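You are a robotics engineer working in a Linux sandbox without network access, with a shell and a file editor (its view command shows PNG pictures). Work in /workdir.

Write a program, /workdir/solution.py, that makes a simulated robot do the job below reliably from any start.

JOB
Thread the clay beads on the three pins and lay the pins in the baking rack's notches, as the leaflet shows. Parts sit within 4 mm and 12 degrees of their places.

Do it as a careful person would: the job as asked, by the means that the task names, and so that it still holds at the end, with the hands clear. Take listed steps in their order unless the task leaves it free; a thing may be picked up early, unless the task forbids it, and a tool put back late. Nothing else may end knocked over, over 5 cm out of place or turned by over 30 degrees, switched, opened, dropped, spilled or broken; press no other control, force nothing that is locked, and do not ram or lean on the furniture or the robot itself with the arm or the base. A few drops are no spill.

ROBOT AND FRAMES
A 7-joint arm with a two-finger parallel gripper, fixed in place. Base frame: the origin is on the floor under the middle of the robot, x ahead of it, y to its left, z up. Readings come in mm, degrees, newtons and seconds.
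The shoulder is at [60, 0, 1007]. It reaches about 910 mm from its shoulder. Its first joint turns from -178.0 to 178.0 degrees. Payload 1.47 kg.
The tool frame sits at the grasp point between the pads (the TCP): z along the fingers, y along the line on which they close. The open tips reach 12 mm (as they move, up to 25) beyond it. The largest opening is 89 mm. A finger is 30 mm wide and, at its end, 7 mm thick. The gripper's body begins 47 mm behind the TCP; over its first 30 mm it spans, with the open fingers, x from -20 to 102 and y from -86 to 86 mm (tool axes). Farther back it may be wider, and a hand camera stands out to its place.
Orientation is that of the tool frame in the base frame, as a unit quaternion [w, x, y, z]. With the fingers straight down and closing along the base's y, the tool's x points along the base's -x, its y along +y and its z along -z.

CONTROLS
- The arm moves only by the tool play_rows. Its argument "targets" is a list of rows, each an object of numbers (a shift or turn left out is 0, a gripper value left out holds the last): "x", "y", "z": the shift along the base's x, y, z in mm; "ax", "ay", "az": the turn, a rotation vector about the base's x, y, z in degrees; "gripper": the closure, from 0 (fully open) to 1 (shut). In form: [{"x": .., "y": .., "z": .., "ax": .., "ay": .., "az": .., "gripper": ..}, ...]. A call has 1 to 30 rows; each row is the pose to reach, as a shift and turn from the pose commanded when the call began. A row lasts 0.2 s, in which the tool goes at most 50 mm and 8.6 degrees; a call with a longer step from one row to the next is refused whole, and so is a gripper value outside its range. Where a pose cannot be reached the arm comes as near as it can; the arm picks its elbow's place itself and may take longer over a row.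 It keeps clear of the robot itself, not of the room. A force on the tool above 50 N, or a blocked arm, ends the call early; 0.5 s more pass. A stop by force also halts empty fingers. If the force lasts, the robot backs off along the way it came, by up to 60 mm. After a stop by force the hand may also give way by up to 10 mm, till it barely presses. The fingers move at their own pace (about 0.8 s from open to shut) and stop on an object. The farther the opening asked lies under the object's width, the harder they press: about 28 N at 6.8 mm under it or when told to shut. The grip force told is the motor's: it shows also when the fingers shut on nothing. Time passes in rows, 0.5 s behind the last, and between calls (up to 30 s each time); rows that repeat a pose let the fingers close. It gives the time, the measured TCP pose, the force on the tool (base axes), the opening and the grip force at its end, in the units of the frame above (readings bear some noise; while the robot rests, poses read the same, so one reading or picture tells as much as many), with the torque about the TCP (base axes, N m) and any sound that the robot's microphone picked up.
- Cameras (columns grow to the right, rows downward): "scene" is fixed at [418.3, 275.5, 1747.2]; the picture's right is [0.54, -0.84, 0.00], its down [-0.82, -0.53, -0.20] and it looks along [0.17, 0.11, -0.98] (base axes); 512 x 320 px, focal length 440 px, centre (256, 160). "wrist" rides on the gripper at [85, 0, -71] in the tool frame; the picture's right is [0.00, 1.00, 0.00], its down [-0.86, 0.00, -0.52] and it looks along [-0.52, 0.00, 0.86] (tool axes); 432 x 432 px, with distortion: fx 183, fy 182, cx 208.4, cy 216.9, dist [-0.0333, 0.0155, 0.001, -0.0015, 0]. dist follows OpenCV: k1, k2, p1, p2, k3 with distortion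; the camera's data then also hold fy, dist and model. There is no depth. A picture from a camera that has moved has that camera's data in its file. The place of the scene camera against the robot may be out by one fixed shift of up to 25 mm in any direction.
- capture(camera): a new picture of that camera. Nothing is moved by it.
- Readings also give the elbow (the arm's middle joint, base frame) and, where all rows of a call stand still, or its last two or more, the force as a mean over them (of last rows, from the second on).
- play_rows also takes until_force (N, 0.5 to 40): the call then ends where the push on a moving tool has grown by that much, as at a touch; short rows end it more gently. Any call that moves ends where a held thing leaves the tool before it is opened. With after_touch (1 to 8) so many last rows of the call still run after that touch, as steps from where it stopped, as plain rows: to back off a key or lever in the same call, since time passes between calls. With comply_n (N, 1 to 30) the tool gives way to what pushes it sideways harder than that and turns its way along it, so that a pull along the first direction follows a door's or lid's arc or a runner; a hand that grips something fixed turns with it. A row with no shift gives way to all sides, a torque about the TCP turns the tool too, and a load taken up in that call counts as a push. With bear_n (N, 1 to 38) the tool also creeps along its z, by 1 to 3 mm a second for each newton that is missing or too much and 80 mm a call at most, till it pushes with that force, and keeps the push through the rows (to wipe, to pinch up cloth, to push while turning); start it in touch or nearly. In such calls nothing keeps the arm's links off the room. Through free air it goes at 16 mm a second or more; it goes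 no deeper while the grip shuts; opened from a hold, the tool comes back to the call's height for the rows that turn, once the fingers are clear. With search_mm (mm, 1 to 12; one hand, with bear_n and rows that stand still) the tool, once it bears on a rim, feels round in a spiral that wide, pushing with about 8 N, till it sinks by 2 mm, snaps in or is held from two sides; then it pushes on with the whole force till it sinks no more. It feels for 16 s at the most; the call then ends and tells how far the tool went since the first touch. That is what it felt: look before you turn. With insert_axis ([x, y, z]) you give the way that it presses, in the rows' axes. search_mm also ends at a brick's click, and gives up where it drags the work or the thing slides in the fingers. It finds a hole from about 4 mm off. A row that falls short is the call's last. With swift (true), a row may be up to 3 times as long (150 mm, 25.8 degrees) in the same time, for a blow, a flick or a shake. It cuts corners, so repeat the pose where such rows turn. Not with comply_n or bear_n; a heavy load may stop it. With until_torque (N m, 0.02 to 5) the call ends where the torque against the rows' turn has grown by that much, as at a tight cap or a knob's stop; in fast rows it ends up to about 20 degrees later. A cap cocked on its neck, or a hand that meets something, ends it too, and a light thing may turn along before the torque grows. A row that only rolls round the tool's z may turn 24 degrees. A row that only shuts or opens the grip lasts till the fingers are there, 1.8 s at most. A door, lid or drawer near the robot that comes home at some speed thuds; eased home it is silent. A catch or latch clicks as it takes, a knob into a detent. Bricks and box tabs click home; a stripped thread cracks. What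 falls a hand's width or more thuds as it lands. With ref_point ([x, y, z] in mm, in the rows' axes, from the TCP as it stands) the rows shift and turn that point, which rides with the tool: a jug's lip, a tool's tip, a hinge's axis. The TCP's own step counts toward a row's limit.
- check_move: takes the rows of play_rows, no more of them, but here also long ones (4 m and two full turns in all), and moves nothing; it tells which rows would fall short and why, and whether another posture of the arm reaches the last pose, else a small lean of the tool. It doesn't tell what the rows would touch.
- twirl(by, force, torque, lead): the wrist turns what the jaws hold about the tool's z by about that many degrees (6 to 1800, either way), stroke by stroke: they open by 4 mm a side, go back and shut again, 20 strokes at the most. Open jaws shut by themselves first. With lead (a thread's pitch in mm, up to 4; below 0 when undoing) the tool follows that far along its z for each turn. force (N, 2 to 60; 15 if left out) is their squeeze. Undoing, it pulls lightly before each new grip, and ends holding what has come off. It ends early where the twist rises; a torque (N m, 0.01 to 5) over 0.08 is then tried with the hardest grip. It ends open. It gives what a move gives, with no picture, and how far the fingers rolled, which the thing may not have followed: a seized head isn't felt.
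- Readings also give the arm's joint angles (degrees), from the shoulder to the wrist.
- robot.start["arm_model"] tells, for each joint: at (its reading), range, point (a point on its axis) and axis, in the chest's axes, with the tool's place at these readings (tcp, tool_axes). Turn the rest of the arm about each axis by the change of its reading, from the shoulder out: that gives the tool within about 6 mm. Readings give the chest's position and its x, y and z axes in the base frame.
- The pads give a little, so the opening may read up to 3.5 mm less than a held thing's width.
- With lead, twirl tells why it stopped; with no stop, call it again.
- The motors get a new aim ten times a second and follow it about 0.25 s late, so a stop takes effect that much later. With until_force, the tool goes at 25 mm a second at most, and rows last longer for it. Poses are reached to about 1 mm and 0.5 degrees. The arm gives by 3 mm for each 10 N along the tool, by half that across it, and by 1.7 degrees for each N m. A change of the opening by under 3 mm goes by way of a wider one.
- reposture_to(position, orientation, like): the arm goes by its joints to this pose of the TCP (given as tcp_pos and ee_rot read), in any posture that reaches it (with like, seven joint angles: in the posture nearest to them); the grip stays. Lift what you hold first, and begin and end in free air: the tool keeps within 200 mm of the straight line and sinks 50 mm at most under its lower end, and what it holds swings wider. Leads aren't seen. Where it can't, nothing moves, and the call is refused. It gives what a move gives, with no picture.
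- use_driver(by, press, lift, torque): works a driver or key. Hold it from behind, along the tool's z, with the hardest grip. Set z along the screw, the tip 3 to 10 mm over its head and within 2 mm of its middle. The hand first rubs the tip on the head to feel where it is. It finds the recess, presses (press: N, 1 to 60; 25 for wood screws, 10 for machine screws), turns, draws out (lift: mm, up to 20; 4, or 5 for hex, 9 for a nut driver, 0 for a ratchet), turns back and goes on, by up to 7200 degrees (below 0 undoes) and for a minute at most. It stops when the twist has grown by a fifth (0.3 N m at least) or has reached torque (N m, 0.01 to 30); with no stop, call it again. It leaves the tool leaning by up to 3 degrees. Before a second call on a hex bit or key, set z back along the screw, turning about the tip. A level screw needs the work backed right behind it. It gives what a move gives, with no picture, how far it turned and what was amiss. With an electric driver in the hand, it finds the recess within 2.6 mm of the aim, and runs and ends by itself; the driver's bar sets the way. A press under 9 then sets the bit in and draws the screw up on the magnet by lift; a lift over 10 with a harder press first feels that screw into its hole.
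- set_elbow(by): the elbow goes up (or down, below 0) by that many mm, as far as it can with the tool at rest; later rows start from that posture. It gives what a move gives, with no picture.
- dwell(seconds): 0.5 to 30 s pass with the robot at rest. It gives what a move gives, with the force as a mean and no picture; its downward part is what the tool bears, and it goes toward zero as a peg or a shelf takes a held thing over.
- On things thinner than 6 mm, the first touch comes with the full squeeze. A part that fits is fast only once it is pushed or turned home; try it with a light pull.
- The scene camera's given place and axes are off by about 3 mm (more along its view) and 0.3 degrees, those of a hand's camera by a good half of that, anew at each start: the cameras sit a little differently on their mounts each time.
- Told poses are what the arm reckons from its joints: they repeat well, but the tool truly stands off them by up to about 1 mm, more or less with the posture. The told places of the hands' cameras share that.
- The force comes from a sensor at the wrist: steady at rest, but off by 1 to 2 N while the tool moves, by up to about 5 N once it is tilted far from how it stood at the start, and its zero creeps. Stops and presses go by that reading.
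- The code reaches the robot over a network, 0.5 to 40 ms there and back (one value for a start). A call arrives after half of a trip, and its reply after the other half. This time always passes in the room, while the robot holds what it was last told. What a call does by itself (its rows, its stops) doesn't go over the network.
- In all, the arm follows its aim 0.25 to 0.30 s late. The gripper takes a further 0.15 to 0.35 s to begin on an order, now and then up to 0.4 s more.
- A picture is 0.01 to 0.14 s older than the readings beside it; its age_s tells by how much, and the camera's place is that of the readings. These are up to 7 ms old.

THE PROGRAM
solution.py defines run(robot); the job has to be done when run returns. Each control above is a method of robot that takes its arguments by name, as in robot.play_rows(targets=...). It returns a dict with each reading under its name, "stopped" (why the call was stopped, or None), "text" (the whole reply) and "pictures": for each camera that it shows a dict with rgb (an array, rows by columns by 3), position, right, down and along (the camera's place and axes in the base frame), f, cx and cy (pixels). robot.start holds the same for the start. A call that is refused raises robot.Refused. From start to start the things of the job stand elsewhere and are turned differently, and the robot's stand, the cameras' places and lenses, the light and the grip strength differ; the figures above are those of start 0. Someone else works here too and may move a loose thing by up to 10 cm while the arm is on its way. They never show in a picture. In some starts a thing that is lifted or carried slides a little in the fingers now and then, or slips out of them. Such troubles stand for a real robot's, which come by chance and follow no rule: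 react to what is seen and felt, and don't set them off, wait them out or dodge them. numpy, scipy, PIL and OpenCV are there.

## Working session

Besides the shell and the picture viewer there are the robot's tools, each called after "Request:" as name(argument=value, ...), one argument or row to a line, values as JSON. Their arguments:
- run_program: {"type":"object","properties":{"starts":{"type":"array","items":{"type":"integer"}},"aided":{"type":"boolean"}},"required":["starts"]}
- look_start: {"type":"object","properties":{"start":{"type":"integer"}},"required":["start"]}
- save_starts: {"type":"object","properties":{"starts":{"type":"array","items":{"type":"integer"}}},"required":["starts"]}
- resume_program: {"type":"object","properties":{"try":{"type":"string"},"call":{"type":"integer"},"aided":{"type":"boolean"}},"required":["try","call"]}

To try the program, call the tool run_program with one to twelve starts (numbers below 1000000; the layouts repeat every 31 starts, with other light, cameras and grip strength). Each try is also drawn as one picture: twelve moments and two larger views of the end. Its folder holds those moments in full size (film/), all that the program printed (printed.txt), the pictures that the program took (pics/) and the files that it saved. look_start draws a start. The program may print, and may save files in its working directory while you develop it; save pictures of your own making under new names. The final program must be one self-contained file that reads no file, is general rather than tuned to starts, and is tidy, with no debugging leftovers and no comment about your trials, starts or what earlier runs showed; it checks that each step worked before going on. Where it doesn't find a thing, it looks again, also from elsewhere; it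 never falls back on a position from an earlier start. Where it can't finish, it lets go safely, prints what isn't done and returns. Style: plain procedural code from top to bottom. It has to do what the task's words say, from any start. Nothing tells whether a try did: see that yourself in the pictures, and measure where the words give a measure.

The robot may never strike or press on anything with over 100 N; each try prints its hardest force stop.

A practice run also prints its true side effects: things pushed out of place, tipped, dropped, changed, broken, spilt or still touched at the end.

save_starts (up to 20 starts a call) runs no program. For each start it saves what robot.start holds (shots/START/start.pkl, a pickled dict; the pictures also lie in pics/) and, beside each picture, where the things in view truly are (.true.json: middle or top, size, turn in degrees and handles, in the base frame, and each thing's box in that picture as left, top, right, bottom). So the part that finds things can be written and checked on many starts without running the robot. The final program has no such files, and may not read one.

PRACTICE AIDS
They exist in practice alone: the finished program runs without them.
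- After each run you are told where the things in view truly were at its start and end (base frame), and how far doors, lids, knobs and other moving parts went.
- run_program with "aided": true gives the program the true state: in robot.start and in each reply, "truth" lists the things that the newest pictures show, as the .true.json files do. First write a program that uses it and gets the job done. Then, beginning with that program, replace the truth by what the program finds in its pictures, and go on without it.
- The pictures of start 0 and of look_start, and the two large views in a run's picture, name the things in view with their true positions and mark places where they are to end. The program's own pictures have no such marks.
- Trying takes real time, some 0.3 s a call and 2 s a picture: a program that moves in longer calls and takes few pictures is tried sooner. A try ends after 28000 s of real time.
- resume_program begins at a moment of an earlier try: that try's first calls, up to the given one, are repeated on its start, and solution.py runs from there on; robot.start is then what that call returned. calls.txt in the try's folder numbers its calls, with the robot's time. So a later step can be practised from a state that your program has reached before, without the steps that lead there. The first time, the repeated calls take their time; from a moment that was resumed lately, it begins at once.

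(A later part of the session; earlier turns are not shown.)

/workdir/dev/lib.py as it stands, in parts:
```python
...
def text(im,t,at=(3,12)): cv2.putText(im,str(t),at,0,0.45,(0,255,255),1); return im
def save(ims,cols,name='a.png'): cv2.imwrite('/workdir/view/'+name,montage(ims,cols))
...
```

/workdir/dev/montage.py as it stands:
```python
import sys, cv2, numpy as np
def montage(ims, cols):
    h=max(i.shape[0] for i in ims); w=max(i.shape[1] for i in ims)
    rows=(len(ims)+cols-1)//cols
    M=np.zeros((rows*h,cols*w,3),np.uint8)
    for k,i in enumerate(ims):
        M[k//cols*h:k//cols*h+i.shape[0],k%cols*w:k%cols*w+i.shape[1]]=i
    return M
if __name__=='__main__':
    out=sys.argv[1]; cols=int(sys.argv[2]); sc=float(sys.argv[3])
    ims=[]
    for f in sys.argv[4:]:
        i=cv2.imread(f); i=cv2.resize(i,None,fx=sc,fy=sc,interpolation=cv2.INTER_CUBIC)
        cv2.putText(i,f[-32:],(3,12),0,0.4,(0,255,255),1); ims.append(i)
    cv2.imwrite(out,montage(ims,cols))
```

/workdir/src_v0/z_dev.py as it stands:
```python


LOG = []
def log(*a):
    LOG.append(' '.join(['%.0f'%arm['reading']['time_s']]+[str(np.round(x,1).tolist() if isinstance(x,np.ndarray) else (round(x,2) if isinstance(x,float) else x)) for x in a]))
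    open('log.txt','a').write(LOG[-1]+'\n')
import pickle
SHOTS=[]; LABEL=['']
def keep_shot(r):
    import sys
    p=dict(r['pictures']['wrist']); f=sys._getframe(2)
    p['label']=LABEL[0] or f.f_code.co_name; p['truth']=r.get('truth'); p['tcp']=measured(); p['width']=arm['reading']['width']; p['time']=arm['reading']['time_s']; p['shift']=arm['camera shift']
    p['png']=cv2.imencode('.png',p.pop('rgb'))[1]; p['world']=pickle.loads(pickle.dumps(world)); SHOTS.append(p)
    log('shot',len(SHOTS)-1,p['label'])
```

View /workdir/runs/039_start224/film.png

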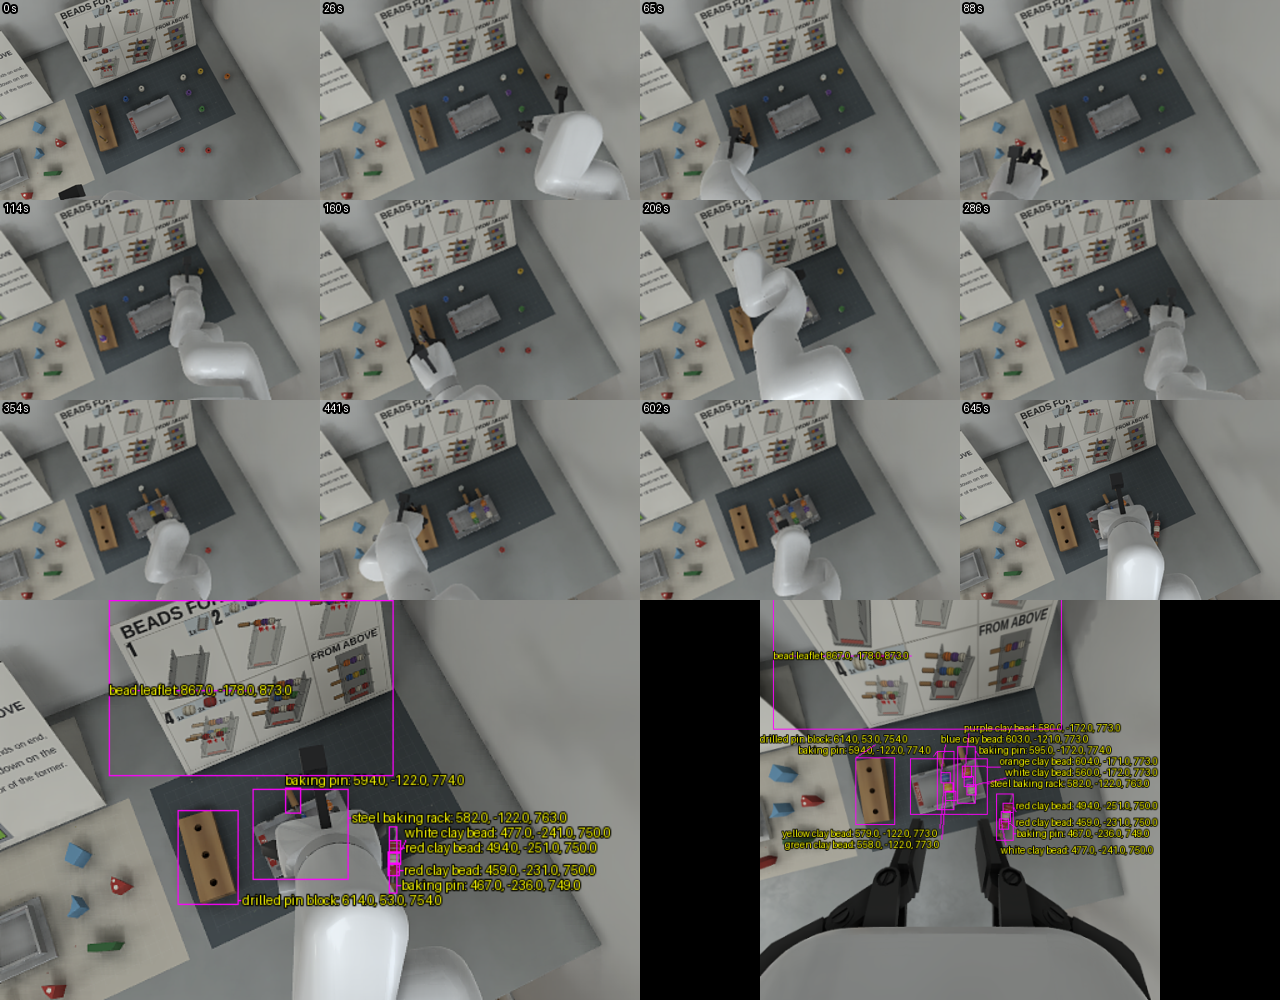

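```bash
cd /workdir; ls runs/039_start224/pics | tail -50; sed -n 375,432p runs/039_start224/calls.txt; cat dev/lib.py; cat dev/mk.sh
```

```text
366_wrist.json
366_wrist.png
374_wrist.json
374_wrist.png
378_wrist.json
378_wrist.png
388_wrist.json
388_wrist.png
407_wrist.json
407_wrist.png
410_wrist.json
410_wrist.png
419_wrist.json
419_wrist.png
423_wrist.json
423_wrist.png
426_wrist.json
426_wrist.png
429_wrist.json
429_wrist.png
441_wrist.json
441_wrist.png
449_wrist.json
449_wrist.png
453_wrist.json
453_wrist.png
458_wrist.json
458_wrist.png
467_wrist.json
467_wrist.png
471_wrist.json
471_wrist.png
476_wrist.json
476_wrist.png
484_wrist.json
484_wrist.png
488_wrist.json
488_wrist.png
493_wrist.json
493_wrist.png
501_wrist.json
501_wrist.png
505_wrist.json
505_wrist.png
510_wrist.json
510_wrist.png
518_wrist.json
518_wrist.png
522_wrist.json
522_wrist.png
375 525.8 s reposture_to
376 527.6 s reposture_to
377 530.6 s play_rows
378 532.0 s play_rows
379 534.0 s play_rows
380 537.2 s reposture_to
381 541.2 s reposture_to
382 542.2 s dwell
383 542.2 s capture
384 543.2 s play_rows
385 544.6 s play_rows
386 546.0 s play_rows
387 547.4 s play_rows
388 549.7 s reposture_to
389 550.5 s reposture_to
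390 551.6 s dwell
391 551.6 s capture
392 553.3 s reposture_to
393 554.2 s reposture_to
394 555.2 s dwell
395 555.2 s capture
396 556.3 s reposture_to
397 558.6 s reposture_to
398 560.4 s reposture_to
399 561.4 s dwell
400 561.4 s capture
401 562.4 s play_rows
402 563.9 s play_rows
403 565.2 s play_rows
404 566.6 s play_rows
405 568.9 s reposture_to
406 569.9 s reposture_to
407 570.9 s dwell
408 570.9 s capture
409 572.5 s reposture_to
410 573.3 s reposture_to
411 574.4 s dwell
412 574.4 s capture
413 575.5 s reposture_to
414 577.9 s reposture_to
415 578.8 s reposture_to
416 579.8 s dwell
417 579.8 s capture
418 580.8 s play_rows
419 582.3 s play_rows
420 583.5 s play_rows
421 584.9 s play_rows
422 587.3 s reposture_to
423 588.1 s reposture_to
424 589.1 s dwell
425 589.1 s capture
426 590.7 s reposture_to
427 591.6 s reposture_to
428 592.6 s dwell
429 592.6 s capture
430 593.6 s reposture_to
431 596.0 s reposture_to
432 596.9 s reposture_to
import sys,pickle,glob,json,numpy as np,cv2
sys.path.insert(0,'/workdir/dev')
from montage import montage
src=''.join(open(f).read() for f in sorted(glob.glob('/workdir/src/[a-y]_*.py')))
exec(compile(src,'/workdir/src/all','exec'))
def log(*a): pass
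def start_of(s): return pickle.load(open(f'/workdir/shots/{s}/start.pkl','rb'))
def truth_of(s):
    out={}
    for c in ('scene','wrist'):
        t=json.load(open(f'/workdir/shots/{s}/pics/000_{c}.true.json'))
        t=t if isinstance(t,list) else t.get('things',t.get('truth'))
        for x in t: out[(x['name'],tuple(x['centre']))]=x
    return list(out.values())
def loadshots(run):
    S=pickle.load(open(glob.glob('/workdir/runs/%s/shots.pkl'%run)[0],'rb'))
    for s in S: s['rgb']=cv2.imdecode(s['png'],1)
    return S
def bgr(rgb,gain=1.3): return np.ascontiguousarray(np.clip(np.nan_to_num(rgb)*gain,0,255).astype(np.uint8)[:,:,::-1])
def text(im,t,at=(3,12)): cv2.putText(im,str(t),at,0,0.45,(0,255,255),1); return im
def save(ims,cols,name='a.png'): cv2.imwrite('/workdir/view/'+name,montage(ims,cols))
np.set_printoptions(suppress=True,precision=1,linewidth=200)
arm['camera shift']=np.zeros(3)
def V(s): return hand_view(s,s['width'])
def T(tr,name,near=None):
    c=[t for t in tr if name in t['name']]
    if near is not None: c.sort(key=lambda t:np.linalg.norm(np.array(t['centre'])-near))
    return c[0] if c else None
def runs(*pats): return [d.split('/')[-1] for p in pats for d in sorted(glob.glob('/workdir/runs/'+p+'*')) if glob.glob(d+'/shots.pkl')]
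def calibrate(S):
    arm['camera shift']=np.zeros(3); arm['camera shift']=camera_shift([V(s) for s in S if s['width']>87][:6]); return arm['camera shift']
def draw(im,view,place,edges,col,sc=1,off=(0,0)):
    for a,b in (project(view,from_place(place,edges))-off+0.5)*sc-0.5:
        if np.abs([a,b]).max()<3000: cv2.line(im,tuple((a*16).astype(int).tolist()),tuple((b*16).astype(int).tolist()),col,1,cv2.LINE_AA,4)
    return im
def place(t): return np.array([*t['centre'][:2],t['yaw']])
def diff(p,t,sym=360): return None if p is None else np.r_[p[:2]-t[:2],(p[2]-t[2]+sym/2)%sym-sym/2]
#!/bin/bash
cd /workdir; cat src/[a-y]_*.py src/z_dev.py "$@" > solution.py; python -m pyflakes solution.py 2>/dev/null | head
```

```bash
cd /workdir; cat > /tmp/m.py <<'E'
import sys; sys.path.insert(0,'/workdir/dev')
from lib import *
ims=[]
for n in (419,423,426,429,441,449,453,458,467,484,501,518):
    im=cv2.imread(f'/workdir/runs/039_start224/pics/{n}_wrist.png')
    ims.append(text(np.clip(im*1.3,0,255).astype(np.uint8),n))
save(ims,4)
E
python3 /tmp/m.py; cat src/z_dev.py; cat src/c_move.py
```

```text
import pickle, sys, traceback
SHOTS=[]; LABEL=['']; LOGFILE=[None]
def fmt(x):
    if isinstance(x,np.ndarray): return str(np.round(x.astype(float),1).tolist())
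    if isinstance(x,(float,np.floating)): return '%.2f'%x
    return str(x)
def log(*a):
    open('log.txt','a').write(' '.join(['%.0f'%arm['reading']['time_s']]+[fmt(x) for x in a]).replace('\n',' | ')+'\n')
def keep_shot(r):
    p=dict(r['pictures']['wrist']); names=[]; f=sys._getframe(2)
    while f and f.f_code.co_name!='run': names.append(f.f_code.co_name); f=f.f_back
    names=[n for n in names if n not in('views_from','search_views')]
    p['label']=LABEL[0] or '<'.join(names[:2]); p['truth']=r.get('truth'); p['tcp']=measured(); p['width']=arm['reading']['width']; p['time']=arm['reading']['time_s']; p['shift']=arm['camera shift']
    p['png']=cv2.imencode('.png',p.pop('rgb'))[1]; p['world']=pickle.loads(pickle.dumps(world)); SHOTS.append(p)
    log('shot',len(SHOTS)-1,p['label'])
def last_truth(name,near=None,back=1):
    c=[t for s in SHOTS[:-back-1:-1] for t in (s['truth'] or []) if name in t['name']]
    if near is not None: c.sort(key=lambda t:np.linalg.norm(np.array(t['centre'])-near))
    return c[0] if c else None
def true_error(name,at=None,back=1):
    t=last_truth(name,at,back)
    if t is None: return 'err ?'
    if at is not None: return 'err %s tilt %s'%(fmt(at-t['centre']),t['tilt'])
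    sym=180 if name=='block' else 360
    return 'err '+fmt(np.r_[world[name][:2]-t['centre'][:2],(world[name][2]-t['yaw']+sym/2)%sym-sym/2])
def true_laid(notch):
    t=last_truth('rack')
    if t is None: return ''
    P=[(u['name'],to_place([*t['centre'][:2],t['yaw']],u['centre'])) for u in SHOTS[-1]['truth']]
    return 'true %s %s'%(fmt(np.array([p[0]+13 for n,p in P if 'baking pin' in n and abs(p[1]-notch)<12 and abs(p[0])<45])),fmt(np.sort([p[0] for n,p in P if 'clay' in n and abs(p[1]-notch)<12 and abs(p[0])<45])))
def log_survey():
    L=last_truth('bead leaflet',back=9)
    if L: log('leaflet err',world['leaflet']-np.r_[np.array(L['centre'][:2])-96.5*heading(L['yaw']+90)[:2],L['yaw']+90])
    log('SURVEY block',true_error('block',back=9),'rack',true_error('rack',back=9),'beads',[(b['colour'][:2]+('' if b['upright'] else '?'),round(float(b['sureness']),1)) for b in world['beads']])
def judge(robot):
    look(robot); t=last_truth('rack',back=4)
    if t is None: return log('JUDGE no rack')
    seen={}
    for s in SHOTS[-3:]:
        for u in s['truth']:
            p=to_place([*t['centre'][:2],t['yaw']],u['centre']); seen[(u['name'],round(p[1]/50),round(p[0]/22) if 'clay' in u['name'] else 0)]=p
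    worst=0
    for y,cols in LEAFLET:
        for name,goal in [('baking pin',(-13,y,34))]+[(c+' clay bead',(x,y,33)) for c,x in zip(cols,BEAD_XS)]:
            worst=max(worst,min([np.linalg.norm(p-goal) for k,p in seen.items() if k[0]==name],default=99))
    log('JUDGE','OK' if worst<4 else 'BAD',float(worst))
real_run=run
def run(robot):
    try:
        real_run(robot)
        if robot.start.get('truth'): judge(robot)
    except Exception: log('CRASH',traceback.format_exc()); raise
    finally: pickle.dump(SHOTS,open('shots.pkl','wb'))


# ---------------------------------------------------------------- the arm's joints

def forward(postures):
    """The tool's positions and axes for rows of joint angles."""
    model = arm["model"]
    count = len(postures)
    positions = np.tile(model["tcp"], (count, 1))
    turns = Rotation.from_matrix(np.tile(model["tool_axes"].T, (count, 1, 1)))
    for k in reversed(range(7)):
        change = np.outer(postures[:, k] - model["at"][k], model["axis"][k])
        turn = Rotation.from_rotvec(change, degrees=True)
        positions = turn.apply(positions - model["point"][k]) + model["point"][k]
        turns = turn * turns
    return positions + arm["reading"]["chest position"], turns


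def steady(joints):
    """The arm cannot hold still where both its shoulder and its wrist are straight."""
    return np.hypot(joints[1], joints[5]) > 14.0


def solve_posture(pose, joints):
    """Joint angles near these that reach a pose with the elbow up, and how awkward they are."""
    low, high = arm["model"]["range"].T + [[8.0], [-8.0]]
    wanted = Rotation.from_matrix(tool_axes(pose)).inv()
    for _ in range(40):
        postures = joints + np.vstack([np.zeros(7), 0.01 * np.eye(7)])
        positions, turns = forward(postures)
        errors = np.hstack([positions - pose[:3], 5.0 * (turns * wanted).as_rotvec(degrees=True),
                            postures * [0.002, 0.0, 0.02, 0.0, 0.002, 0.0, 0.002],
                            0.3 * (postures - np.clip(postures, low, high))])
        slope = (errors[1:] - errors[0]).T / 0.01
        step = np.linalg.solve(slope.T @ slope + 1e-4 * np.eye(7), -slope.T @ errors[0])
        if np.abs(step).max() < 0.1:
            break
        joints = joints + step * min(1.0, 20.0 / np.abs(step).max())
    reached = np.linalg.norm(errors[0, :6]) < 1.0 and np.abs(errors[0, 13:]).max() < 0.9
    return joints, np.linalg.norm(errors[0, 6:]) if reached and steady(joints) and abs(joints[2]) < 60.0 else np.inf


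def posture_for(pose, near):
    """The handiest posture for a pose, for an arm that comes from the posture near, or None."""
    out = outward(pose)
    roll = wrap(out - pose[3])
    seeds = [near] + [np.array([out, 20.0, 0.0, 110.0, twist, bend, np.clip(last, -160.0, 160.0)])
                      for twist, bend, last in ((0.0, 40.0, roll), (0.0, -30.0, roll),
                                                (-70.0 * np.sign(roll), 40.0, roll * 2.0),
                                                (0.0, 40.0, roll - 360.0 * np.sign(roll)))]
    solved = [solve_posture(pose, seed) for seed in seeds]
    costs = [awkward + 0.001 * np.abs(joints - near).max() for joints, awkward in solved]
    return solved[np.argmin(costs)][0] if np.isfinite(min(costs)) else None


def swept(start, goal):
    """The tool's positions and axes while the joints go evenly from one posture to another."""
    positions, turns = forward(np.linspace(start, goal, 3 + int(np.abs(goal - start).sum() / 6.0)))
    return positions, turns.as_matrix()


def stray(positions):
    """How far a way leaves the straight line between its ends."""
    line = np.linspace(positions[0], positions[-1], 30)
    return np.linalg.norm(positions[:, None] - line, axis=-1).min(1).max()


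# ---------------------------------------------------------------- moving

def measured():
    """The tool's position and axes as last read."""
    w, x, y, z = arm["reading"]["ee_rot"]
    return np.array(arm["reading"]["tcp_pos"]), Rotation.from_quat([x, y, z, w]).as_matrix()


def pose_of(position, axes, near_azimuth):
    azimuth, roll, lean = Rotation.from_matrix(axes * [1.0, -1.0, -1.0]).as_euler("ZXY", degrees=True)
    return np.r_[position, near_azimuth + wrap(azimuth - near_azimuth), -lean, roll]


def measured_pose(near_azimuth):
    return pose_of(*measured(), near_azimuth)


def joint_angles():
    return np.array(arm["reading"]["joint angles"])


def arrived(robot, pose):
    """After a call that was to end at a pose: let the arm settle, and tell whether it is there."""
    stopped = arm["reading"]["stopped"]
    if not stopped and np.linalg.norm(measured()[0] - pose[:3]) > 1.5:
        log("settle", measured_pose(pose[3]) - pose)  # DEV
        arm["reading"] = robot.dwell(seconds=1.0)
    miss = measured_pose(pose[3]) - pose
    there = not stopped and np.linalg.norm(miss[:3]) < 5.0 and np.abs(miss[3:]).max() < 3.0
    arm["pose"] = pose + (0.25 if there else 1.0) * miss
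    log("at" if there else "SHORT", pose, miss, np.round(arm["reading"]["joint angles"]), arm["reading"]["contact_force"], arm["reading"]["width"], str(stopped or "")[:60])  # DEV
    if arm["reading"]["width"] < 0.5 * arm["held"]:
        arm.update(held=0.0, load=[])
        raise Slipped("the fingers have lost what they held")
    return there


def rows_for(poses):
    """Rows that take the tool from the commanded pose through these poses."""
    start = arm["pose"]
    rows = []
    for pose in poses:
        turn = Rotation.from_matrix(tool_axes(pose) @ tool_axes(start).T).as_rotvec(degrees=True)
        rows.append(dict(zip(("x", "y", "z", "ax", "ay", "az"),
                             map(float, np.r_[pose[:3] - start[:3], turn]))))
    return rows


def move(robot, path, step=25.0, touch=None):
    """Go in straight lines through the poses of a path. Tells whether the tool got to the end."""
    poses = steps_along([arm["pose"], *path], step, 6.0)
    guard = {} if touch is None else {"until_force": touch}
    for first in range(0, len(poses), 30):
        part = poses[first:first + 30]
        arm["reading"] = robot.play_rows(targets=rows_for(part), **guard)
        if not arrived(robot, part[-1]):
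            return False
    return True


def set_opening(robot, opening):
    """Move the fingers, and tell the opening at which they came to rest."""
    arm.update(held=0.0, load=[])
    closure = float(np.clip(1.0 - opening / FULL_OPENING, 0.0, 1.0))
    arm["reading"] = robot.play_rows(targets=[{"gripper": closure}])
    log("grip", opening, arm["reading"]["width"], arm["reading"]["gripper_force"], arm["reading"]["contact_force"])  # DEV
    return arm["reading"]["width"]


def grip(robot, least, most):
    """Shut the fingers, and tell whether they hold a thing of such a width."""
    width = set_opening(robot, 0.0)
    arm["held"] = width if least < width < most else 0.0
    return arm["held"] > 0.0


def unwound(pose):
    """The same pose, with its azimuth within half a turn of outward."""
    return np.r_[pose[:3], outward(pose) + wrap(pose[3] - outward(pose)), pose[4:]]


def over(pose, height):
    """A pose at least that high over the table, drawn in toward the shoulder if the reach asks for it."""
    via = raised(pose, max(0.0, TABLE + height - pose[2]))
    while spare_reach(via) < 30.0 and np.linalg.norm(via[:2] - SHOULDER[:2]) > 350.0:
        via = shifted(via, -10.0 * heading(outward(via)))
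    return via


def plans(start, joints, goal, last):
    """Lists of stops (pose, posture) from a start to a goal: the direct way, then ever higher ones."""
    yield [(start, joints), (goal, last)]
    for height in (120.0, 180.0, 240.0, 300.0, 360.0):
        ups, downs = [], []
        for vias, pose, near in ((ups, start, joints), (downs, goal, last)):
            via = over(pose, height)
            posture, awkward = solve_posture(via, near)
            if np.isfinite(awkward) and via[2] > pose[2] + 10.0:
                vias.append((via, posture))
        for vias in (downs, ups, ups + downs):
            if vias:
                yield [(start, joints), *vias, (goal, last)]


def leg_room(posture, next_posture, shape, boxes, swing):
    """The room to spare between two postures. Close to either, the room that the hand has there is enough."""
    positions, axes = swept(posture, next_posture)
    if stray(positions) > swing or positions[:, 2].min() < positions[[0, -1], 2].min() - 45.0:
        return -np.inf
    gap = np.minimum(gaps(positions, axes, shape, boxes), positions[:, 2] - FINGER_TIP - TABLE)
    needed = np.full(len(gap), WIDE_BERTH)
    for end in (0, -1):
        away = np.linalg.norm(positions - positions[end], axis=1)
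        needed = np.minimum(needed, gap[end] - 3.0 + 0.1 * away)
    return (gap - needed).min()


def routes(start, joints, goal, shape, boxes, swing):
    """The clear ways from a start to a goal, as lists of stops between which the tool swings out so far at most."""
    def room(stops):
        vias = [clearance([pose], shape, boxes) - WIDE_BERTH for pose, _ in stops[1:-1]]
        return 8.0 + min(vias + [leg_room(a[1], b[1], shape, boxes, swing) for a, b in zip(stops, stops[1:])])

    last = posture_for(goal, joints)
    return roomy([] if last is None else plans(unwound(start), joints, unwound(goal), last), room, 8.0)


def reposture(robot, pose, posture):
    """Ask the arm to go by its joints. Tells whether it took the order."""
    x, y, z, w = Rotation.from_matrix(tool_axes(pose)).as_quat()
    log("leg", np.round(posture))  # DEV
    try:
        arm["reading"] = robot.reposture_to(position=pose[:3].tolist(), like=posture.tolist(),
                                            orientation=[float(v) for v in (w, x, y, z)])
    except robot.Refused as refusal:
        log("REFUSED", pose, str(refusal)[:160])  # DEV
        return False
    return True


def go_by_joints(robot, pose, posture, halvings=3):
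    """Go evenly to a posture. A way is taken in halves if it is refused, or so bent that the arm might pick another."""
    start = joint_angles()
    if stray(swept(start, posture)[0]) < 60.0 and reposture(robot, pose, posture):
        there = arrived(robot, pose)
        if arm["reading"]["stopped"]:
            log("BUMPED")  # DEV
            print("The hand met something on its way.")
            move(robot, [raised(arm["pose"], 80.0)], step=10.0)
        return there
    middle = max((start + share * (posture - start) for share in (0.5, 0.4, 0.6, 0.3, 0.7, 0.2, 0.8)), key=steady)
    if halvings == 0 or not steady(middle):
        return False
    positions, turns = forward(middle[None])
    halfway = pose_of(positions[0], turns.as_matrix()[0], pose[3])
    return go_by_joints(robot, halfway, middle, halvings - 1) and go_by_joints(robot, pose, posture, halvings - 1)


def travel(robot, goal, then=(), swing=USUAL_SWING):
    """Take the hand to a pose from which it can go on through the poses in then. Tells whether it is there."""
    shape = hand_balls(arm["reading"]["width"], arm["load"])
    for attempt in range(3):
        ways = routes(arm["pose"], joint_angles(), goal, shape, obstacles(), swing)
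        stops = next(itertools.islice(ways, attempt, None), None)
        if stops is None or any(np.isinf(solve_posture(pose, stops[-1][1])[1]) for pose in then):
            log("no route", goal, stops is None)  # DEV
            return False
        if all(go_by_joints(robot, pose, posture) for pose, posture in stops[1:]):
            arm["pose"][3] = goal[3] + wrap(arm["pose"][3] - goal[3])
            return True
    return False


def room_on(way, shape, boxes):
    """The least room and reach that the hand has on a way through poses."""
    spare = min(spare_reach(pose) for pose in way) - 5.0
    return spare if spare < 0.0 else min(spare, clearance([way[0], *steps_along(way, 15.0, 10.0)], shape, boxes))


def reach(robot, poses, way_to, wanted, but=(), opening=None):
    """Choose among poses, and go to where the way to the chosen one begins. Gives that pose, or None.

    The first pose is taken whose way has the room wanted from all but the things named: for the
    hand as it is, or for an empty one with the opening given. Only if no route leads to any
    of them may the tool swing wide on its way.
    """
    def got_to(pose, swing):
        first, *then = way_to(pose)
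        return travel(robot, first, then, swing)

    shape = hand_balls(opening) if opening else hand_balls(arm["reading"]["width"], arm["load"])
    boxes, tried = obstacles(but), []
    for pose in itertools.islice(roomy(poses, lambda pose: room_on(way_to(pose), shape, boxes), wanted), 16):
        if got_to(pose, USUAL_SWING):
            log("reached", pose, room_on(way_to(pose), shape, boxes))  # DEV
            return pose
        tried.append(pose)
    log("NO REACH", len(tried))  # DEV
    return next((pose for pose in tried if got_to(pose, WIDE_SWING)), None)


def rest_pose():
    """A pose in free air from which the hand camera sees the whole mat and the leaflet's foot."""
    azimuth = outward(world["mat"])
    return np.r_[SHOULDER[:2] + 470.0 * heading(azimuth)[:2], TABLE + 320.0, azimuth, 30.0, 0.0]


def read_start(robot):
    arm.update(reading=robot.start, held=0.0, load=[])
    arm["pose"] = measured_pose(180.0)
    arm["camera shift"] = np.zeros(3)
    arm["model"] = {key: np.array(robot.start["arm_model"][key], float)
                    for key in ("at", "range", "point", "axis", "tcp", "tool_axes")}


def leave_start(robot):
    """Go to the rest pose: first clear of the wall, then unwinding the wrist and raising the elbow."""
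    rest = rest_pose()
    move(robot, [np.r_[rest[:3], arm["pose"][3:]]], step=40.0)
    unwinding = arm["pose"][3] + arm["reading"]["joint angles"][6]
    move(robot, [np.r_[rest[:3], unwinding + wrap(rest[3] - unwinding), 0.0, 0.0]])
    arm["reading"] = robot.set_elbow(by=300.0)
    arrived(robot, arm["pose"])
    if not travel(robot, rest):
        raise GiveUp("the arm finds no way to the mat")


def go_to_look(robot, point, distance, turn=0.0):
    """Bring the camera about that far over a point, with the point clear of the fingers in its picture."""
    sight = np.array([-0.19, 0.0, 0.98])
    options = sorted(itertools.product(range(-120, 121, 20), (0, 10, 20, 30, -10), (0, 30, 60, 100)),
                     key=lambda o: abs(o[0] - turn) / 3.0 + abs(o[1]) * 1.5 + o[2] * 0.7)
    poses = (tool_pose(point, CAMERA_ON_TOOL + sight * (distance + more), outward(point) + aside, 11.0 + slant)
             for aside, slant, more in options)
    return reach(robot, poses, lambda pose: [pose], 20.0) is not None
```

View /workdir/view/a.png

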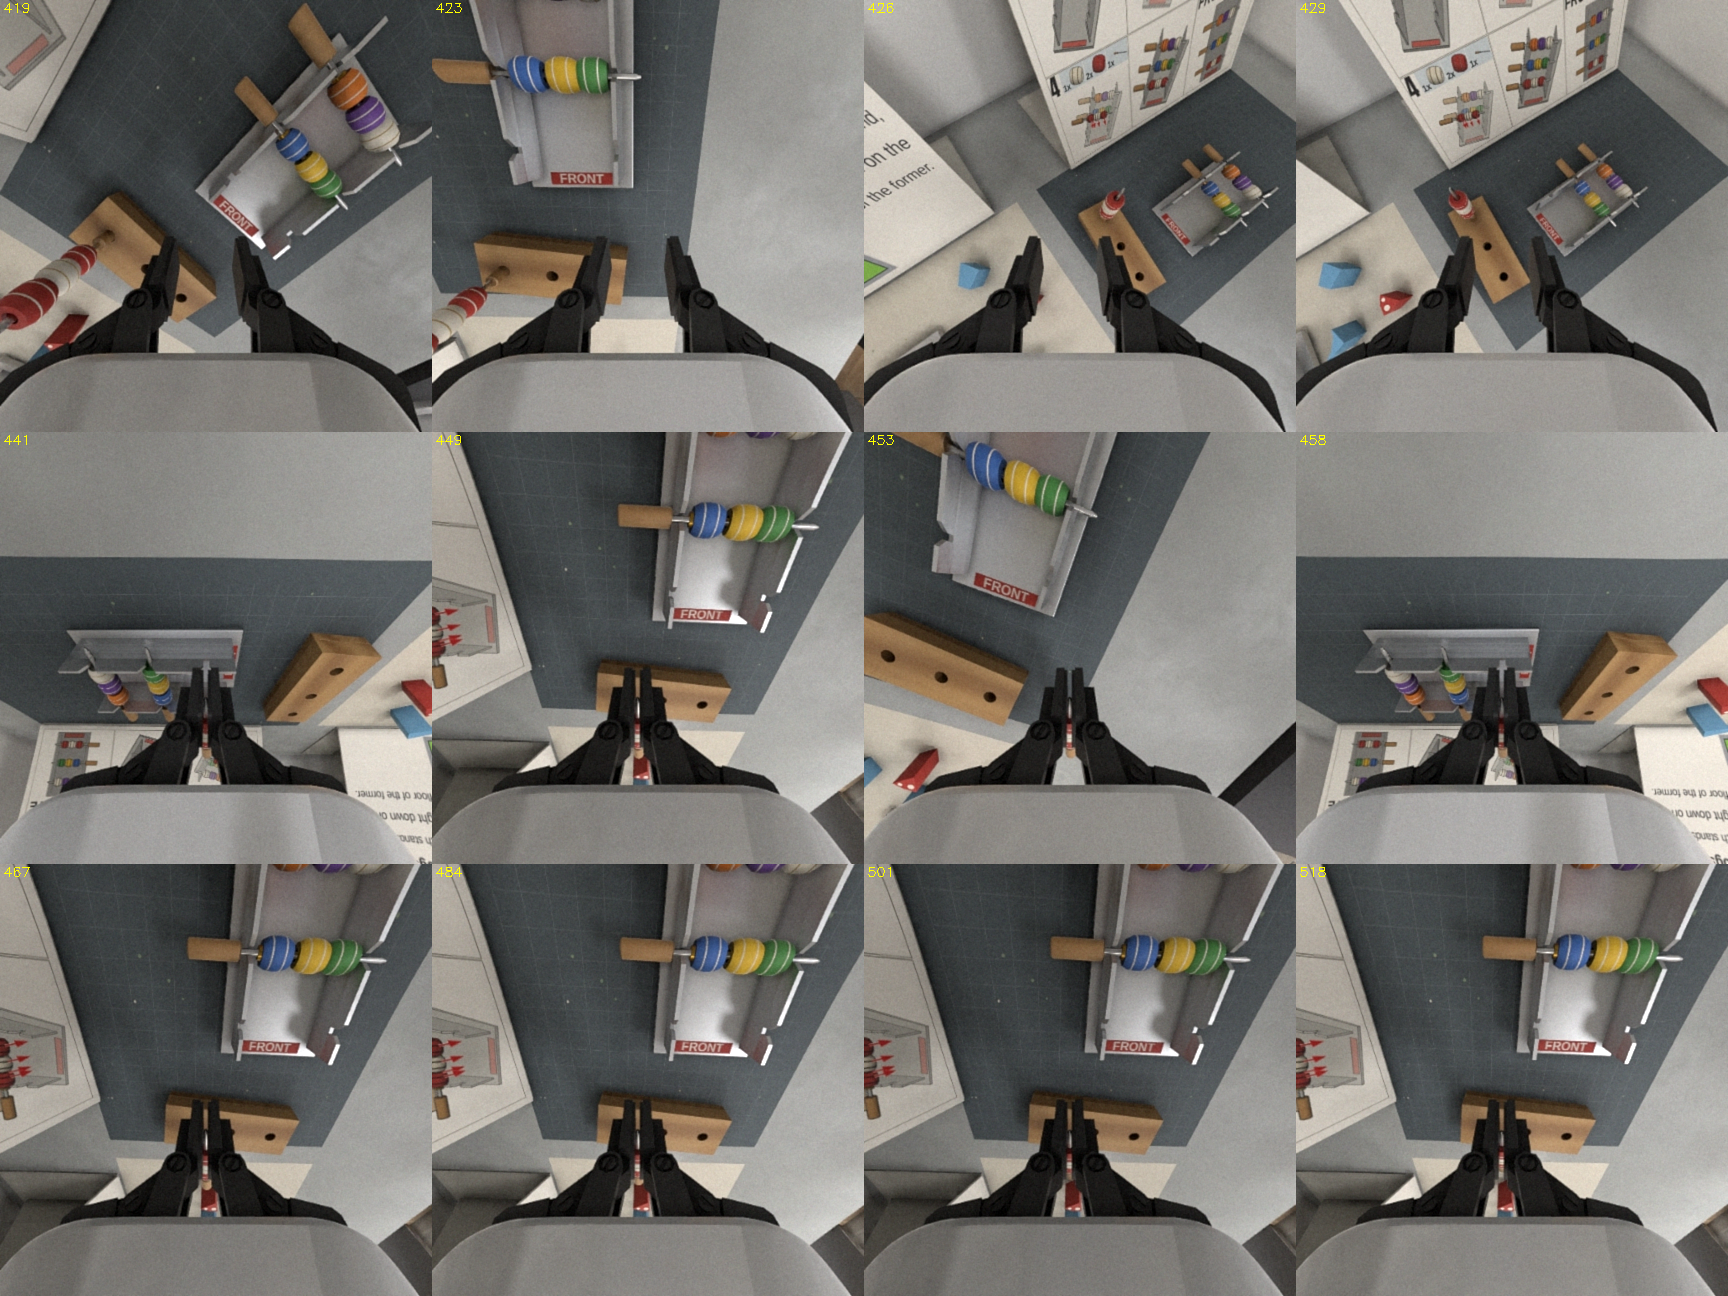

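```bash
cd /workdir; dev/mk.sh; wc -l solution.py
```

```text
1643 solution.py
```

Request:
run_program(
  starts=[224],
  aided=true,
)

```text
start 224: the program ran to its end; ended at 683 s after 523 calls; force stops 0; side effects: none; picture: runs/040_start224/film.png
truly, at the start (base frame, mm): steel baking rack middle [581.0, -122.0, 763.0], turned -179.0 degrees; baking pin middle [564.0, 58.0, 818.0], turned -96.0 degrees; red clay bead middle [394.0, -242.0, 750.0], turned -105.0 degrees; white clay bead middle [669.0, -282.0, 750.0], turned -77.0 degrees; red clay bead middle [433.0, -162.0, 750.0], turned 39.0 degrees; baking pin middle [614.0, 53.0, 818.0], turned -96.0 degrees; blue clay bead middle [680.0, -58.0, 750.0], turned 54.0 degrees; yellow clay bead middle [664.0, -351.0, 750.0], turned 110.0 degrees; green clay bead middle [533.0, -289.0, 750.0], turned 176.0 degrees; baking pin middle [664.0, 48.0, 818.0], turned -96.0 degrees; orange clay bead middle [605.0, -432.0, 750.0], turned -49.0 degrees; purple clay bead middle [607.0, -274.0, 750.0], turned -25.0 degrees; white clay bead middle [693.0, -124.0, 750.0], turned -134.0 degrees; dark green clay log middle [541.0, 259.0, 760.0], turned -110.0 degrees; drilled pin block middle [614.0, 53.0, 754.0], turned -96.0 degrees; medium red clay log middle [625.0, 208.0, 760.0], turned 40.0 degrees
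truly, at the end (base frame, mm): steel baking rack middle [582.0, -122.0, 763.0], turned -179.0 degrees; baking pin middle [595.0, -172.0, 774.0], turned 90.0 degrees; red clay bead middle [459.0, -232.0, 750.0], turned -123.0 degrees; white clay bead middle [560.0, -172.0, 773.0], turned 90.0 degrees; red clay bead middle [494.0, -252.0, 750.0], turned 51.0 degrees; baking pin middle [595.0, -122.0, 774.0], turned 91.0 degrees; blue clay bead middle [602.0, -122.0, 773.0], turned -89.0 degrees; yellow clay bead middle [579.0, -122.0, 773.0], turned -89.0 degrees; green clay bead middle [559.0, -122.0, 773.0], turned -89.0 degrees; baking pin middle [467.0, -236.0, 749.0], turned -121.0 degrees; orange clay bead middle [604.0, -172.0, 773.0], turned 90.0 degrees; purple clay bead middle [580.0, -172.0, 773.0], turned 90.0 degrees; white clay bead middle [476.0, -242.0, 750.0], turned -130.0 degrees; drilled pin block middle [614.0, 53.0, 754.0], turned -96.0 degrees; bead leaflet middle [867.0, -178.0, 873.0], turned -90.0 degrees
Stopped: the pin does not go down into its notches
Done: the pin with orange, purple, white in its notches
Done: the pin with blue, yellow, green in its notches
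Not done: the pin with red, white, red in its notches
```

```bash
cd /workdir; grep -n "LAY\|over\|rack \[" runs/040_start224/log.txt; n=$(grep -n "LAY" runs/040_start224/log.txt | sed -n 3p | cut -d: -f1); sed -n "$((n-48)),$((n+6))p" runs/040_start224/log.txt | cut -c1-230
```

```text
47:39 shot 6 go_over_bead<fetch_bead
154:143 still rack [-0.5, -0.1, 0.1] 0.47 err [1.6, 0.5, -0.7]
159:145 still rack [-0.4, -0.6, -0.1] 0.36 err [1.6, 0.5, -0.7]
160:145 rack [582.2, -121.8, 180.4] err [1.2, 0.2, -0.6]
194:175 still rack [-1.1, -1.0, -0.6] 0.34 err [1.2, 0.2, -0.6]
195:175 over err [1.5, -0.7, 7.0] tilt 83
199:180 LAY 6.46 0.00 0.00
207:186 still rack [0.3, -0.3, 0.1] 0.45 err [0.2, 0.2, -0.6]
216:190 still rack [0.3, -0.6, 0.1] 0.36 err [0.2, 0.2, -0.6]
217:190 rack [582.5, -122.3, 180.4] err [0.5, -0.3, -0.6]
224:195 still rack [-0.9, -0.6, -0.6] 0.36 err [0.5, -0.3, -0.6]
225:195 over err [0.8, -0.2, 3.0] tilt 87
229:199 LAY 17.46 0.00 0.00
238:205 still rack [-0.2, 0.1, 0.1] 0.44 err [0.5, -0.3, -0.6]
247:210 still rack [-0.1, -0.1, -0.0] 0.35 err [0.5, -0.3, -0.6]
248:210 rack [582.4, -122.3, 180.4] err [0.4, -0.3, -0.6]
255:214 still rack [-0.9, -0.6, -0.5] 0.34 err [0.4, -0.3, -0.6]
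256:214 over err [0.7, -1.2, 7.0] tilt 83
260:219 LAY 1.19 0.00 0.00
271:228 still rack [-0.2, 0.2, 0.2] 0.46 err [0.4, -0.3, -0.6]
276:230 still rack [0.4, 0.0, 0.2] 0.37 err [0.4, -0.3, -0.6]
277:230 rack [582.5, -122.1, 180.5] err [0.5, -0.1, -0.5]
286:236 still rack [-0.1, 0.0, 0.1] 0.45 err [0.5, -0.1, -0.5]
298:249 still rack [0.1, 0.2, 0.1] 0.46 err [0.5, -0.1, -0.5]
303:251 still rack [0.2, -0.2, 0.1] 0.37 err [0.5, -0.1, -0.5]
304:251 rack [582.6, -122.1, 180.5] err [0.6, -0.1, -0.5]
414:357 still rack [-0.5, 0.0, -0.2] 0.46 err [0.6, -0.1, -0.5]
419:360 still rack [-0.2, 0.1, 0.1] 0.38 err [0.6, -0.1, -0.5]
420:360 rack [582.3, -122.0, 180.4] err [0.3, 0.0, -0.6]
456:391 still rack [-0.8, -0.8, 0.7] 0.38 err [0.3, 0.0, -0.6]
457:391 over err [0.3, -0.9, 1.0] tilt 88
462:397 LAY 1.37 0.00 0.00
473:406 still rack [0.2, 0.1, -0.0] 0.47 err [0.3, 0.0, -0.6]
478:408 still rack [0.4, -0.2, 0.1] 0.39 err [0.3, 0.0, -0.6]
479:408 rack [582.6, -121.9, 180.4] err [0.6, 0.1, -0.6]
486:413 still rack [-0.4, 0.1, 0.0] 0.48 err [0.6, 0.1, -0.6]
496:426 still rack [-0.2, -0.1, -0.2] 0.47 err [0.6, 0.1, -0.6]
501:428 still rack [0.2, -0.1, 0.1] 0.39 err [0.6, 0.1, -0.6]
502:428 rack [582.6, -122.0, 180.4] err [0.6, 0.0, -0.6]
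509:433 still rack [-0.2, 0.1, 0.0] 0.53 err [0.6, 0.0, -0.6]
521:445 still rack [-0.5, 0.1, -0.2] 0.47 err [0.6, 0.0, -0.6]
526:448 still rack [0.1, -0.1, 0.1] 0.38 err [0.6, 0.0, -0.6]
527:448 rack [582.4, -121.9, 180.4] err [0.4, 0.1, -0.6]
538:455 still rack [0.8, -0.9, 0.5] 0.49 err [0.4, 0.1, -0.6]
619:522 still rack [1.0, 0.1, 0.1] 0.37 err [0.4, 0.1, -0.6]
669:555 still rack [-0.1, -0.2, 0.0] 0.45 err [0.4, 0.1, -0.6]
674:557 still rack [0.1, -0.4, 0.1] 0.40 err [0.4, 0.1, -0.6]
675:557 rack [582.4, -122.3, 180.5] err [0.4, -0.3, -0.5]
703:584 still rack [-1.5, 0.2, 0.0] 0.32 err [0.4, -0.3, -0.5]
704:584 over err [1.0, -0.2, 5.0] tilt 84
708:588 LAY 17.76 0.00 0.00
714:592 still rack [-0.1, 0.4, -0.3] 0.49 err [0.4, -0.3, -0.5]
721:596 still rack [0.1, -0.1, -0.2] 0.40 err [0.4, -0.3, -0.5]
722:596 rack [582.4, -122.2, 180.2] err [0.4, -0.2, -0.8]
731:601 still rack [-1.4, -0.3, 0.4] 0.31 err [0.4, -0.2, -0.8]
732:601 over err [1.2, -0.1, 6.0] tilt 84
736:605 LAY 18.86 0.00 0.00
744:611 still rack [-0.3, 0.2, 0.1] 0.49 err [0.4, -0.2, -0.8]
751:614 still rack [0.0, 0.1, 0.1] 0.41 err [0.4, -0.2, -0.8]
752:614 rack [582.2, -122.1, 180.2] err [0.2, -0.1, -0.8]
761:620 still rack [-0.2, -0.2, 0.5] 0.33 err [0.2, -0.1, -0.8]
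762:620 over err [1.0, -1.1, 9.0] tilt 81
766:624 LAY 17.56 0.00 0.00
772:628 still rack [-0.1, 0.2, 0.1] 0.48 err [0.2, -0.1, -0.8]
779:632 still rack [0.5, 0.0, 0.1] 0.41 err [0.2, -0.1, -0.8]
780:632 rack [582.4, -122.1, 180.2] err [0.4, -0.1, -0.8]
789:637 still rack [-0.1, -0.2, 0.4] 0.32 err [0.4, -0.1, -0.8]
790:637 over err [1.2, -0.0, 8.0] tilt 82
794:641 LAY 18.66 0.00 0.00
800:646 still rack [-0.2, 0.0, 0.0] 0.48 err [0.4, -0.1, -0.8]
807:650 still rack [0.0, 0.0, 0.0] 0.41 err [0.4, -0.1, -0.8]
808:650 rack [582.3, -122.1, 180.3] err [0.3, -0.1, -0.7]
817:655 still rack [-0.9, -0.2, 0.6] 0.33 err [0.3, -0.1, -0.7]
818:655 over err [2.1, -0.0, 9.0] tilt 81
822:659 LAY 18.06 0.00 0.00
830:664 still rack [-0.3, 0.1, -0.1] 0.49 err [0.3, -0.1, -0.7]
837:668 still rack [0.0, -0.2, 0.0] 0.42 err [0.3, -0.1, -0.7]
838:668 rack [582.2, -122.2, 180.2] err [0.2, -0.2, -0.8]
189 leg [-9.0, 9.0, -0.0, 131.0, -17.0, 38.0, 84.0]
189 at [515.6, -103.3, 838.4, -80.2, 11.0, 0.0] [0.1, 0.2, 0.0, -0.1, -0.0, -0.0] [-11.0, 9.0, 2.0, 131.0, -17.0, 38.0, 84.0] [-0.3, 0.3, -0.5] 3.50 
189 reached [515.6, -103.3, 838.4, -80.2, 11.0, 0.0] 28.39
190 shot 22 sight_rack<lay_pin
190 still rack [0.3, -0.6, 0.1] 0.36 err [0.2, 0.2, -0.6]
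190 rack [582.5, -122.3, 180.4] err [0.5, -0.3, -0.6]
190 leg [-9.0, 0.0, 0.0, 126.0, -13.0, 51.0, 80.0]
192 at [515.6, -103.2, 920.0, -80.2, 11.0, -0.0] [0.6, 0.5, 0.2, -0.2, -0.0, -0.0] [-11.0, 0.0, 2.0, 126.0, -14.0, 51.0, 80.0] [0.0, 0.4, -0.7] 3.50 
192 leg [-21.0, 9.0, -1.0, 135.0, 15.0, 22.0, 145.0]
194 at [521.9, -172.7, 831.5, -179.6, -15.0, 0.0] [-0.3, -0.0, -0.2, -0.2, 0.2, 0.1] [-18.0, 10.0, -3.0, 135.0, 15.0, 22.0, 146.0] [-0.3, 0.5, -0.5] 3.50 
194 reached [521.9, -172.7, 786.5, -179.6, -15.0, 0.0] 58.93
195 shot 23 lay_pin<move_pin
195 still rack [-0.9, -0.6, -0.6] 0.36 err [0.5, -0.3, -0.6]
195 over err [0.8, -0.2, 3.0] tilt 87
196 at [521.9, -172.7, 811.5, -179.6, -15.0, 0.0] [-0.1, 0.5, -0.0, -0.1, 0.3, 0.0] [-19.0, 12.0, -2.0, 135.0, 17.0, 19.0, 144.0] [-0.7, 0.9, -1.0] 3.50 
197 SHORT [521.9, -172.7, 787.5, -179.6, -15.0, 0.0] [0.7, -0.3, 18.2, -0.1, -0.1, 0.2] [-19.0, 13.0, -2.0, 135.0, 18.0, 18.0, 143.0] [-0.9, 0.5, 0.7] 3.50 stopped in row 5: the force on the tool changed by as much a
199 SHORT [521.9, -172.7, 787.5, -179.6, -15.0, 0.0] [-0.4, -0.3, 16.5, -0.1, -0.2, 0.3] [-19.0, 13.0, -2.0, 136.0, 18.0, 18.0, 142.0] [-1.9, 0.8, -1.3] 3.50 stopped in row 4: the force on the tool changed by as much a
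199 LAY 17.46 0.00 0.00
200 settle [0.8, 0.2, 1.6, -0.1, -0.1, -0.5]
202 at [521.9, -172.7, 831.5, -179.6, -15.0, 0.0] [0.7, 0.3, 1.4, -0.1, 0.1, -0.5] [-18.0, 9.0, -3.0, 135.0, 16.0, 23.0, 144.0] [-0.5, 0.3, -0.9] 3.50 
202 leg [-6.0, 40.0, -1.0, 78.0, -11.0, 67.0, 114.0]
204 at [678.8, -109.1, 860.0, -116.3, 11.0, 0.0] [-0.1, -0.1, -0.1, 0.1, 0.2, 0.0] [-5.0, 40.0, -2.0, 78.0, -10.0, 67.0, 114.0] [-1.0, 0.6, -0.6] 3.50 
204 leg [-6.0, 41.0, -1.0, 79.0, -11.0, 64.0, 115.0]
204 at [678.8, -109.1, 838.4, -116.3, 11.0, 0.0] [0.5, 0.1, 0.3, -0.0, 0.2, -0.1] [-5.0, 41.0, -2.0, 79.0, -10.0, 64.0, 114.0] [-0.7, 0.6, -0.7] 3.50 
204 reached [678.8, -109.1, 838.4, -116.3, 11.0, 0.0] 27.42
205 shot 24 sight_rack<lay_pin
205 still rack [-0.2, 0.1, 0.1] 0.44 err [0.5, -0.3, -0.6]
205 leg [-6.0, 40.0, -1.0, 78.0, -11.0, 67.0, 114.0]
206 at [678.9, -109.1, 860.0, -116.3, 11.0, -0.0] [0.2, 0.1, 0.1, -0.0, 0.1, -0.0] [-5.0, 40.0, -2.0, 78.0, -10.0, 67.0, 114.0] [-0.6, 0.7, -0.7] 3.50 
206 leg [-9.0, 6.0, -0.0, 130.0, -16.0, 42.0, 83.0]
208 at [516.0, -103.8, 860.0, -80.3, 11.0, 0.0] [0.1, 0.4, 0.0, -0.2, 0.1, -0.1] [-10.0, 6.0, 1.0, 130.0, -16.0, 42.0, 83.0] [-0.9, 0.3, -0.9] 3.50 
208 leg [-9.0, 9.0, -0.0, 131.0, -17.0, 38.0, 84.0]
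209 at [516.0, -103.8, 838.4, -80.3, 11.0, 0.0] [-0.3, -0.1, 0.6, -0.2, -0.1, -0.3] [-10.0, 9.0, 0.0, 131.0, -17.0, 39.0, 84.0] [-0.5, 0.7, -0.4] 3.50 
209 reached [516.0, -103.8, 838.4, -80.3, 11.0, 0.0] 28.20
210 shot 25 sight_rack<lay_pin
210 still rack [-0.1, -0.1, -0.0] 0.35 err [0.5, -0.3, -0.6]
210 rack [582.4, -122.3, 180.4] err [0.4, -0.3, -0.6]
210 leg [-9.0, 0.0, -0.0, 126.0, -13.0, 51.0, 80.0]
211 at [515.9, -103.8, 920.0, -80.3, 11.0, -0.1] [0.3, 0.3, 0.0, -0.2, -0.1, -0.2] [-10.0, 0.0, 1.0, 126.0, -13.0, 51.0, 80.0] [-0.4, 0.5, -1.2] 3.50 
211 leg [-20.0, 9.0, -1.0, 135.0, 15.0, 22.0, 145.0]
214 at [521.8, -172.6, 831.5, -179.6, -15.0, 0.0] [0.3, 0.6, -0.0, -0.0, 0.2, 0.0] [-18.0, 9.0, -3.0, 135.0, 15.0, 22.0, 145.0] [-0.5, 0.8, -0.7] 3.50 
214 reached [521.8, -172.6, 786.5, -179.6, -15.0, 0.0] 58.94
214 shot 26 lay_pin<move_pin
214 still rack [-0.9, -0.6, -0.5] 0.34 err [0.4, -0.3, -0.6]
214 over err [0.7, -1.2, 7.0] tilt 83
216 at [521.8, -172.6, 811.5, -179.6, -15.0, 0.0] [-0.5, -0.7, -0.3, -0.0, -0.1, 0.2] [-18.0, 12.0, -2.0, 136.0, 18.0, 19.0, 143.0] [-0.3, 0.5, -0.8] 3.50 
217 SHORT [521.8, -172.6, 787.5, -179.6, -15.0, 0.0] [-0.2, -0.4, 17.4, -0.0, -0.1, 0.2] [-18.0, 13.0, -2.0, 136.0, 19.0, 18.0, 142.0] [-1.3, 0.3, -0.7] 3.50 stopped in row 5: the force on the tool changed by as much a
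219 at [521.8, -172.6, 787.5, -179.6, -15.0, 0.0] [-0.3, 0.1, 0.8, 0.1, 0.1, -0.1] [-19.0, 16.0, -1.0, 135.0, 21.0, 16.0, 140.0] [-0.6, 0.5, 0.2] 3.50 
219 LAY 1.19 0.00 0.00
220 shot 27 lay_pin<move_pin
222 grip 20.00 20.00 0.10 [-0.8, 0.7, -0.6]
223 at [521.8, -172.6, 831.5, -179.6, -15.0, 0.0] [0.2, 0.3, 0.3, 0.1, 0.1, -0.1] [-17.0, 9.0, -4.0, 135.0, 16.0, 22.0, 145.0] [-0.4, 0.3, -0.2] 20.00 
224 grip 30.00 29.90 0.00 [-0.5, 0.4, 0.0]
224 leg [-21.0, 6.0, -0.0, 134.0, 13.0, 27.0, 148.0]
225 at [521.9, -172.6, 860.0, -179.6, -15.0, -0.0] [0.4, 0.3, 0.1, 0.1, 0.0, -0.0] [-16.0, 6.0, -5.0, 134.0, 13.0, 27.0, 147.0] [-0.8, 0.5, -0.6] 29.90 
```

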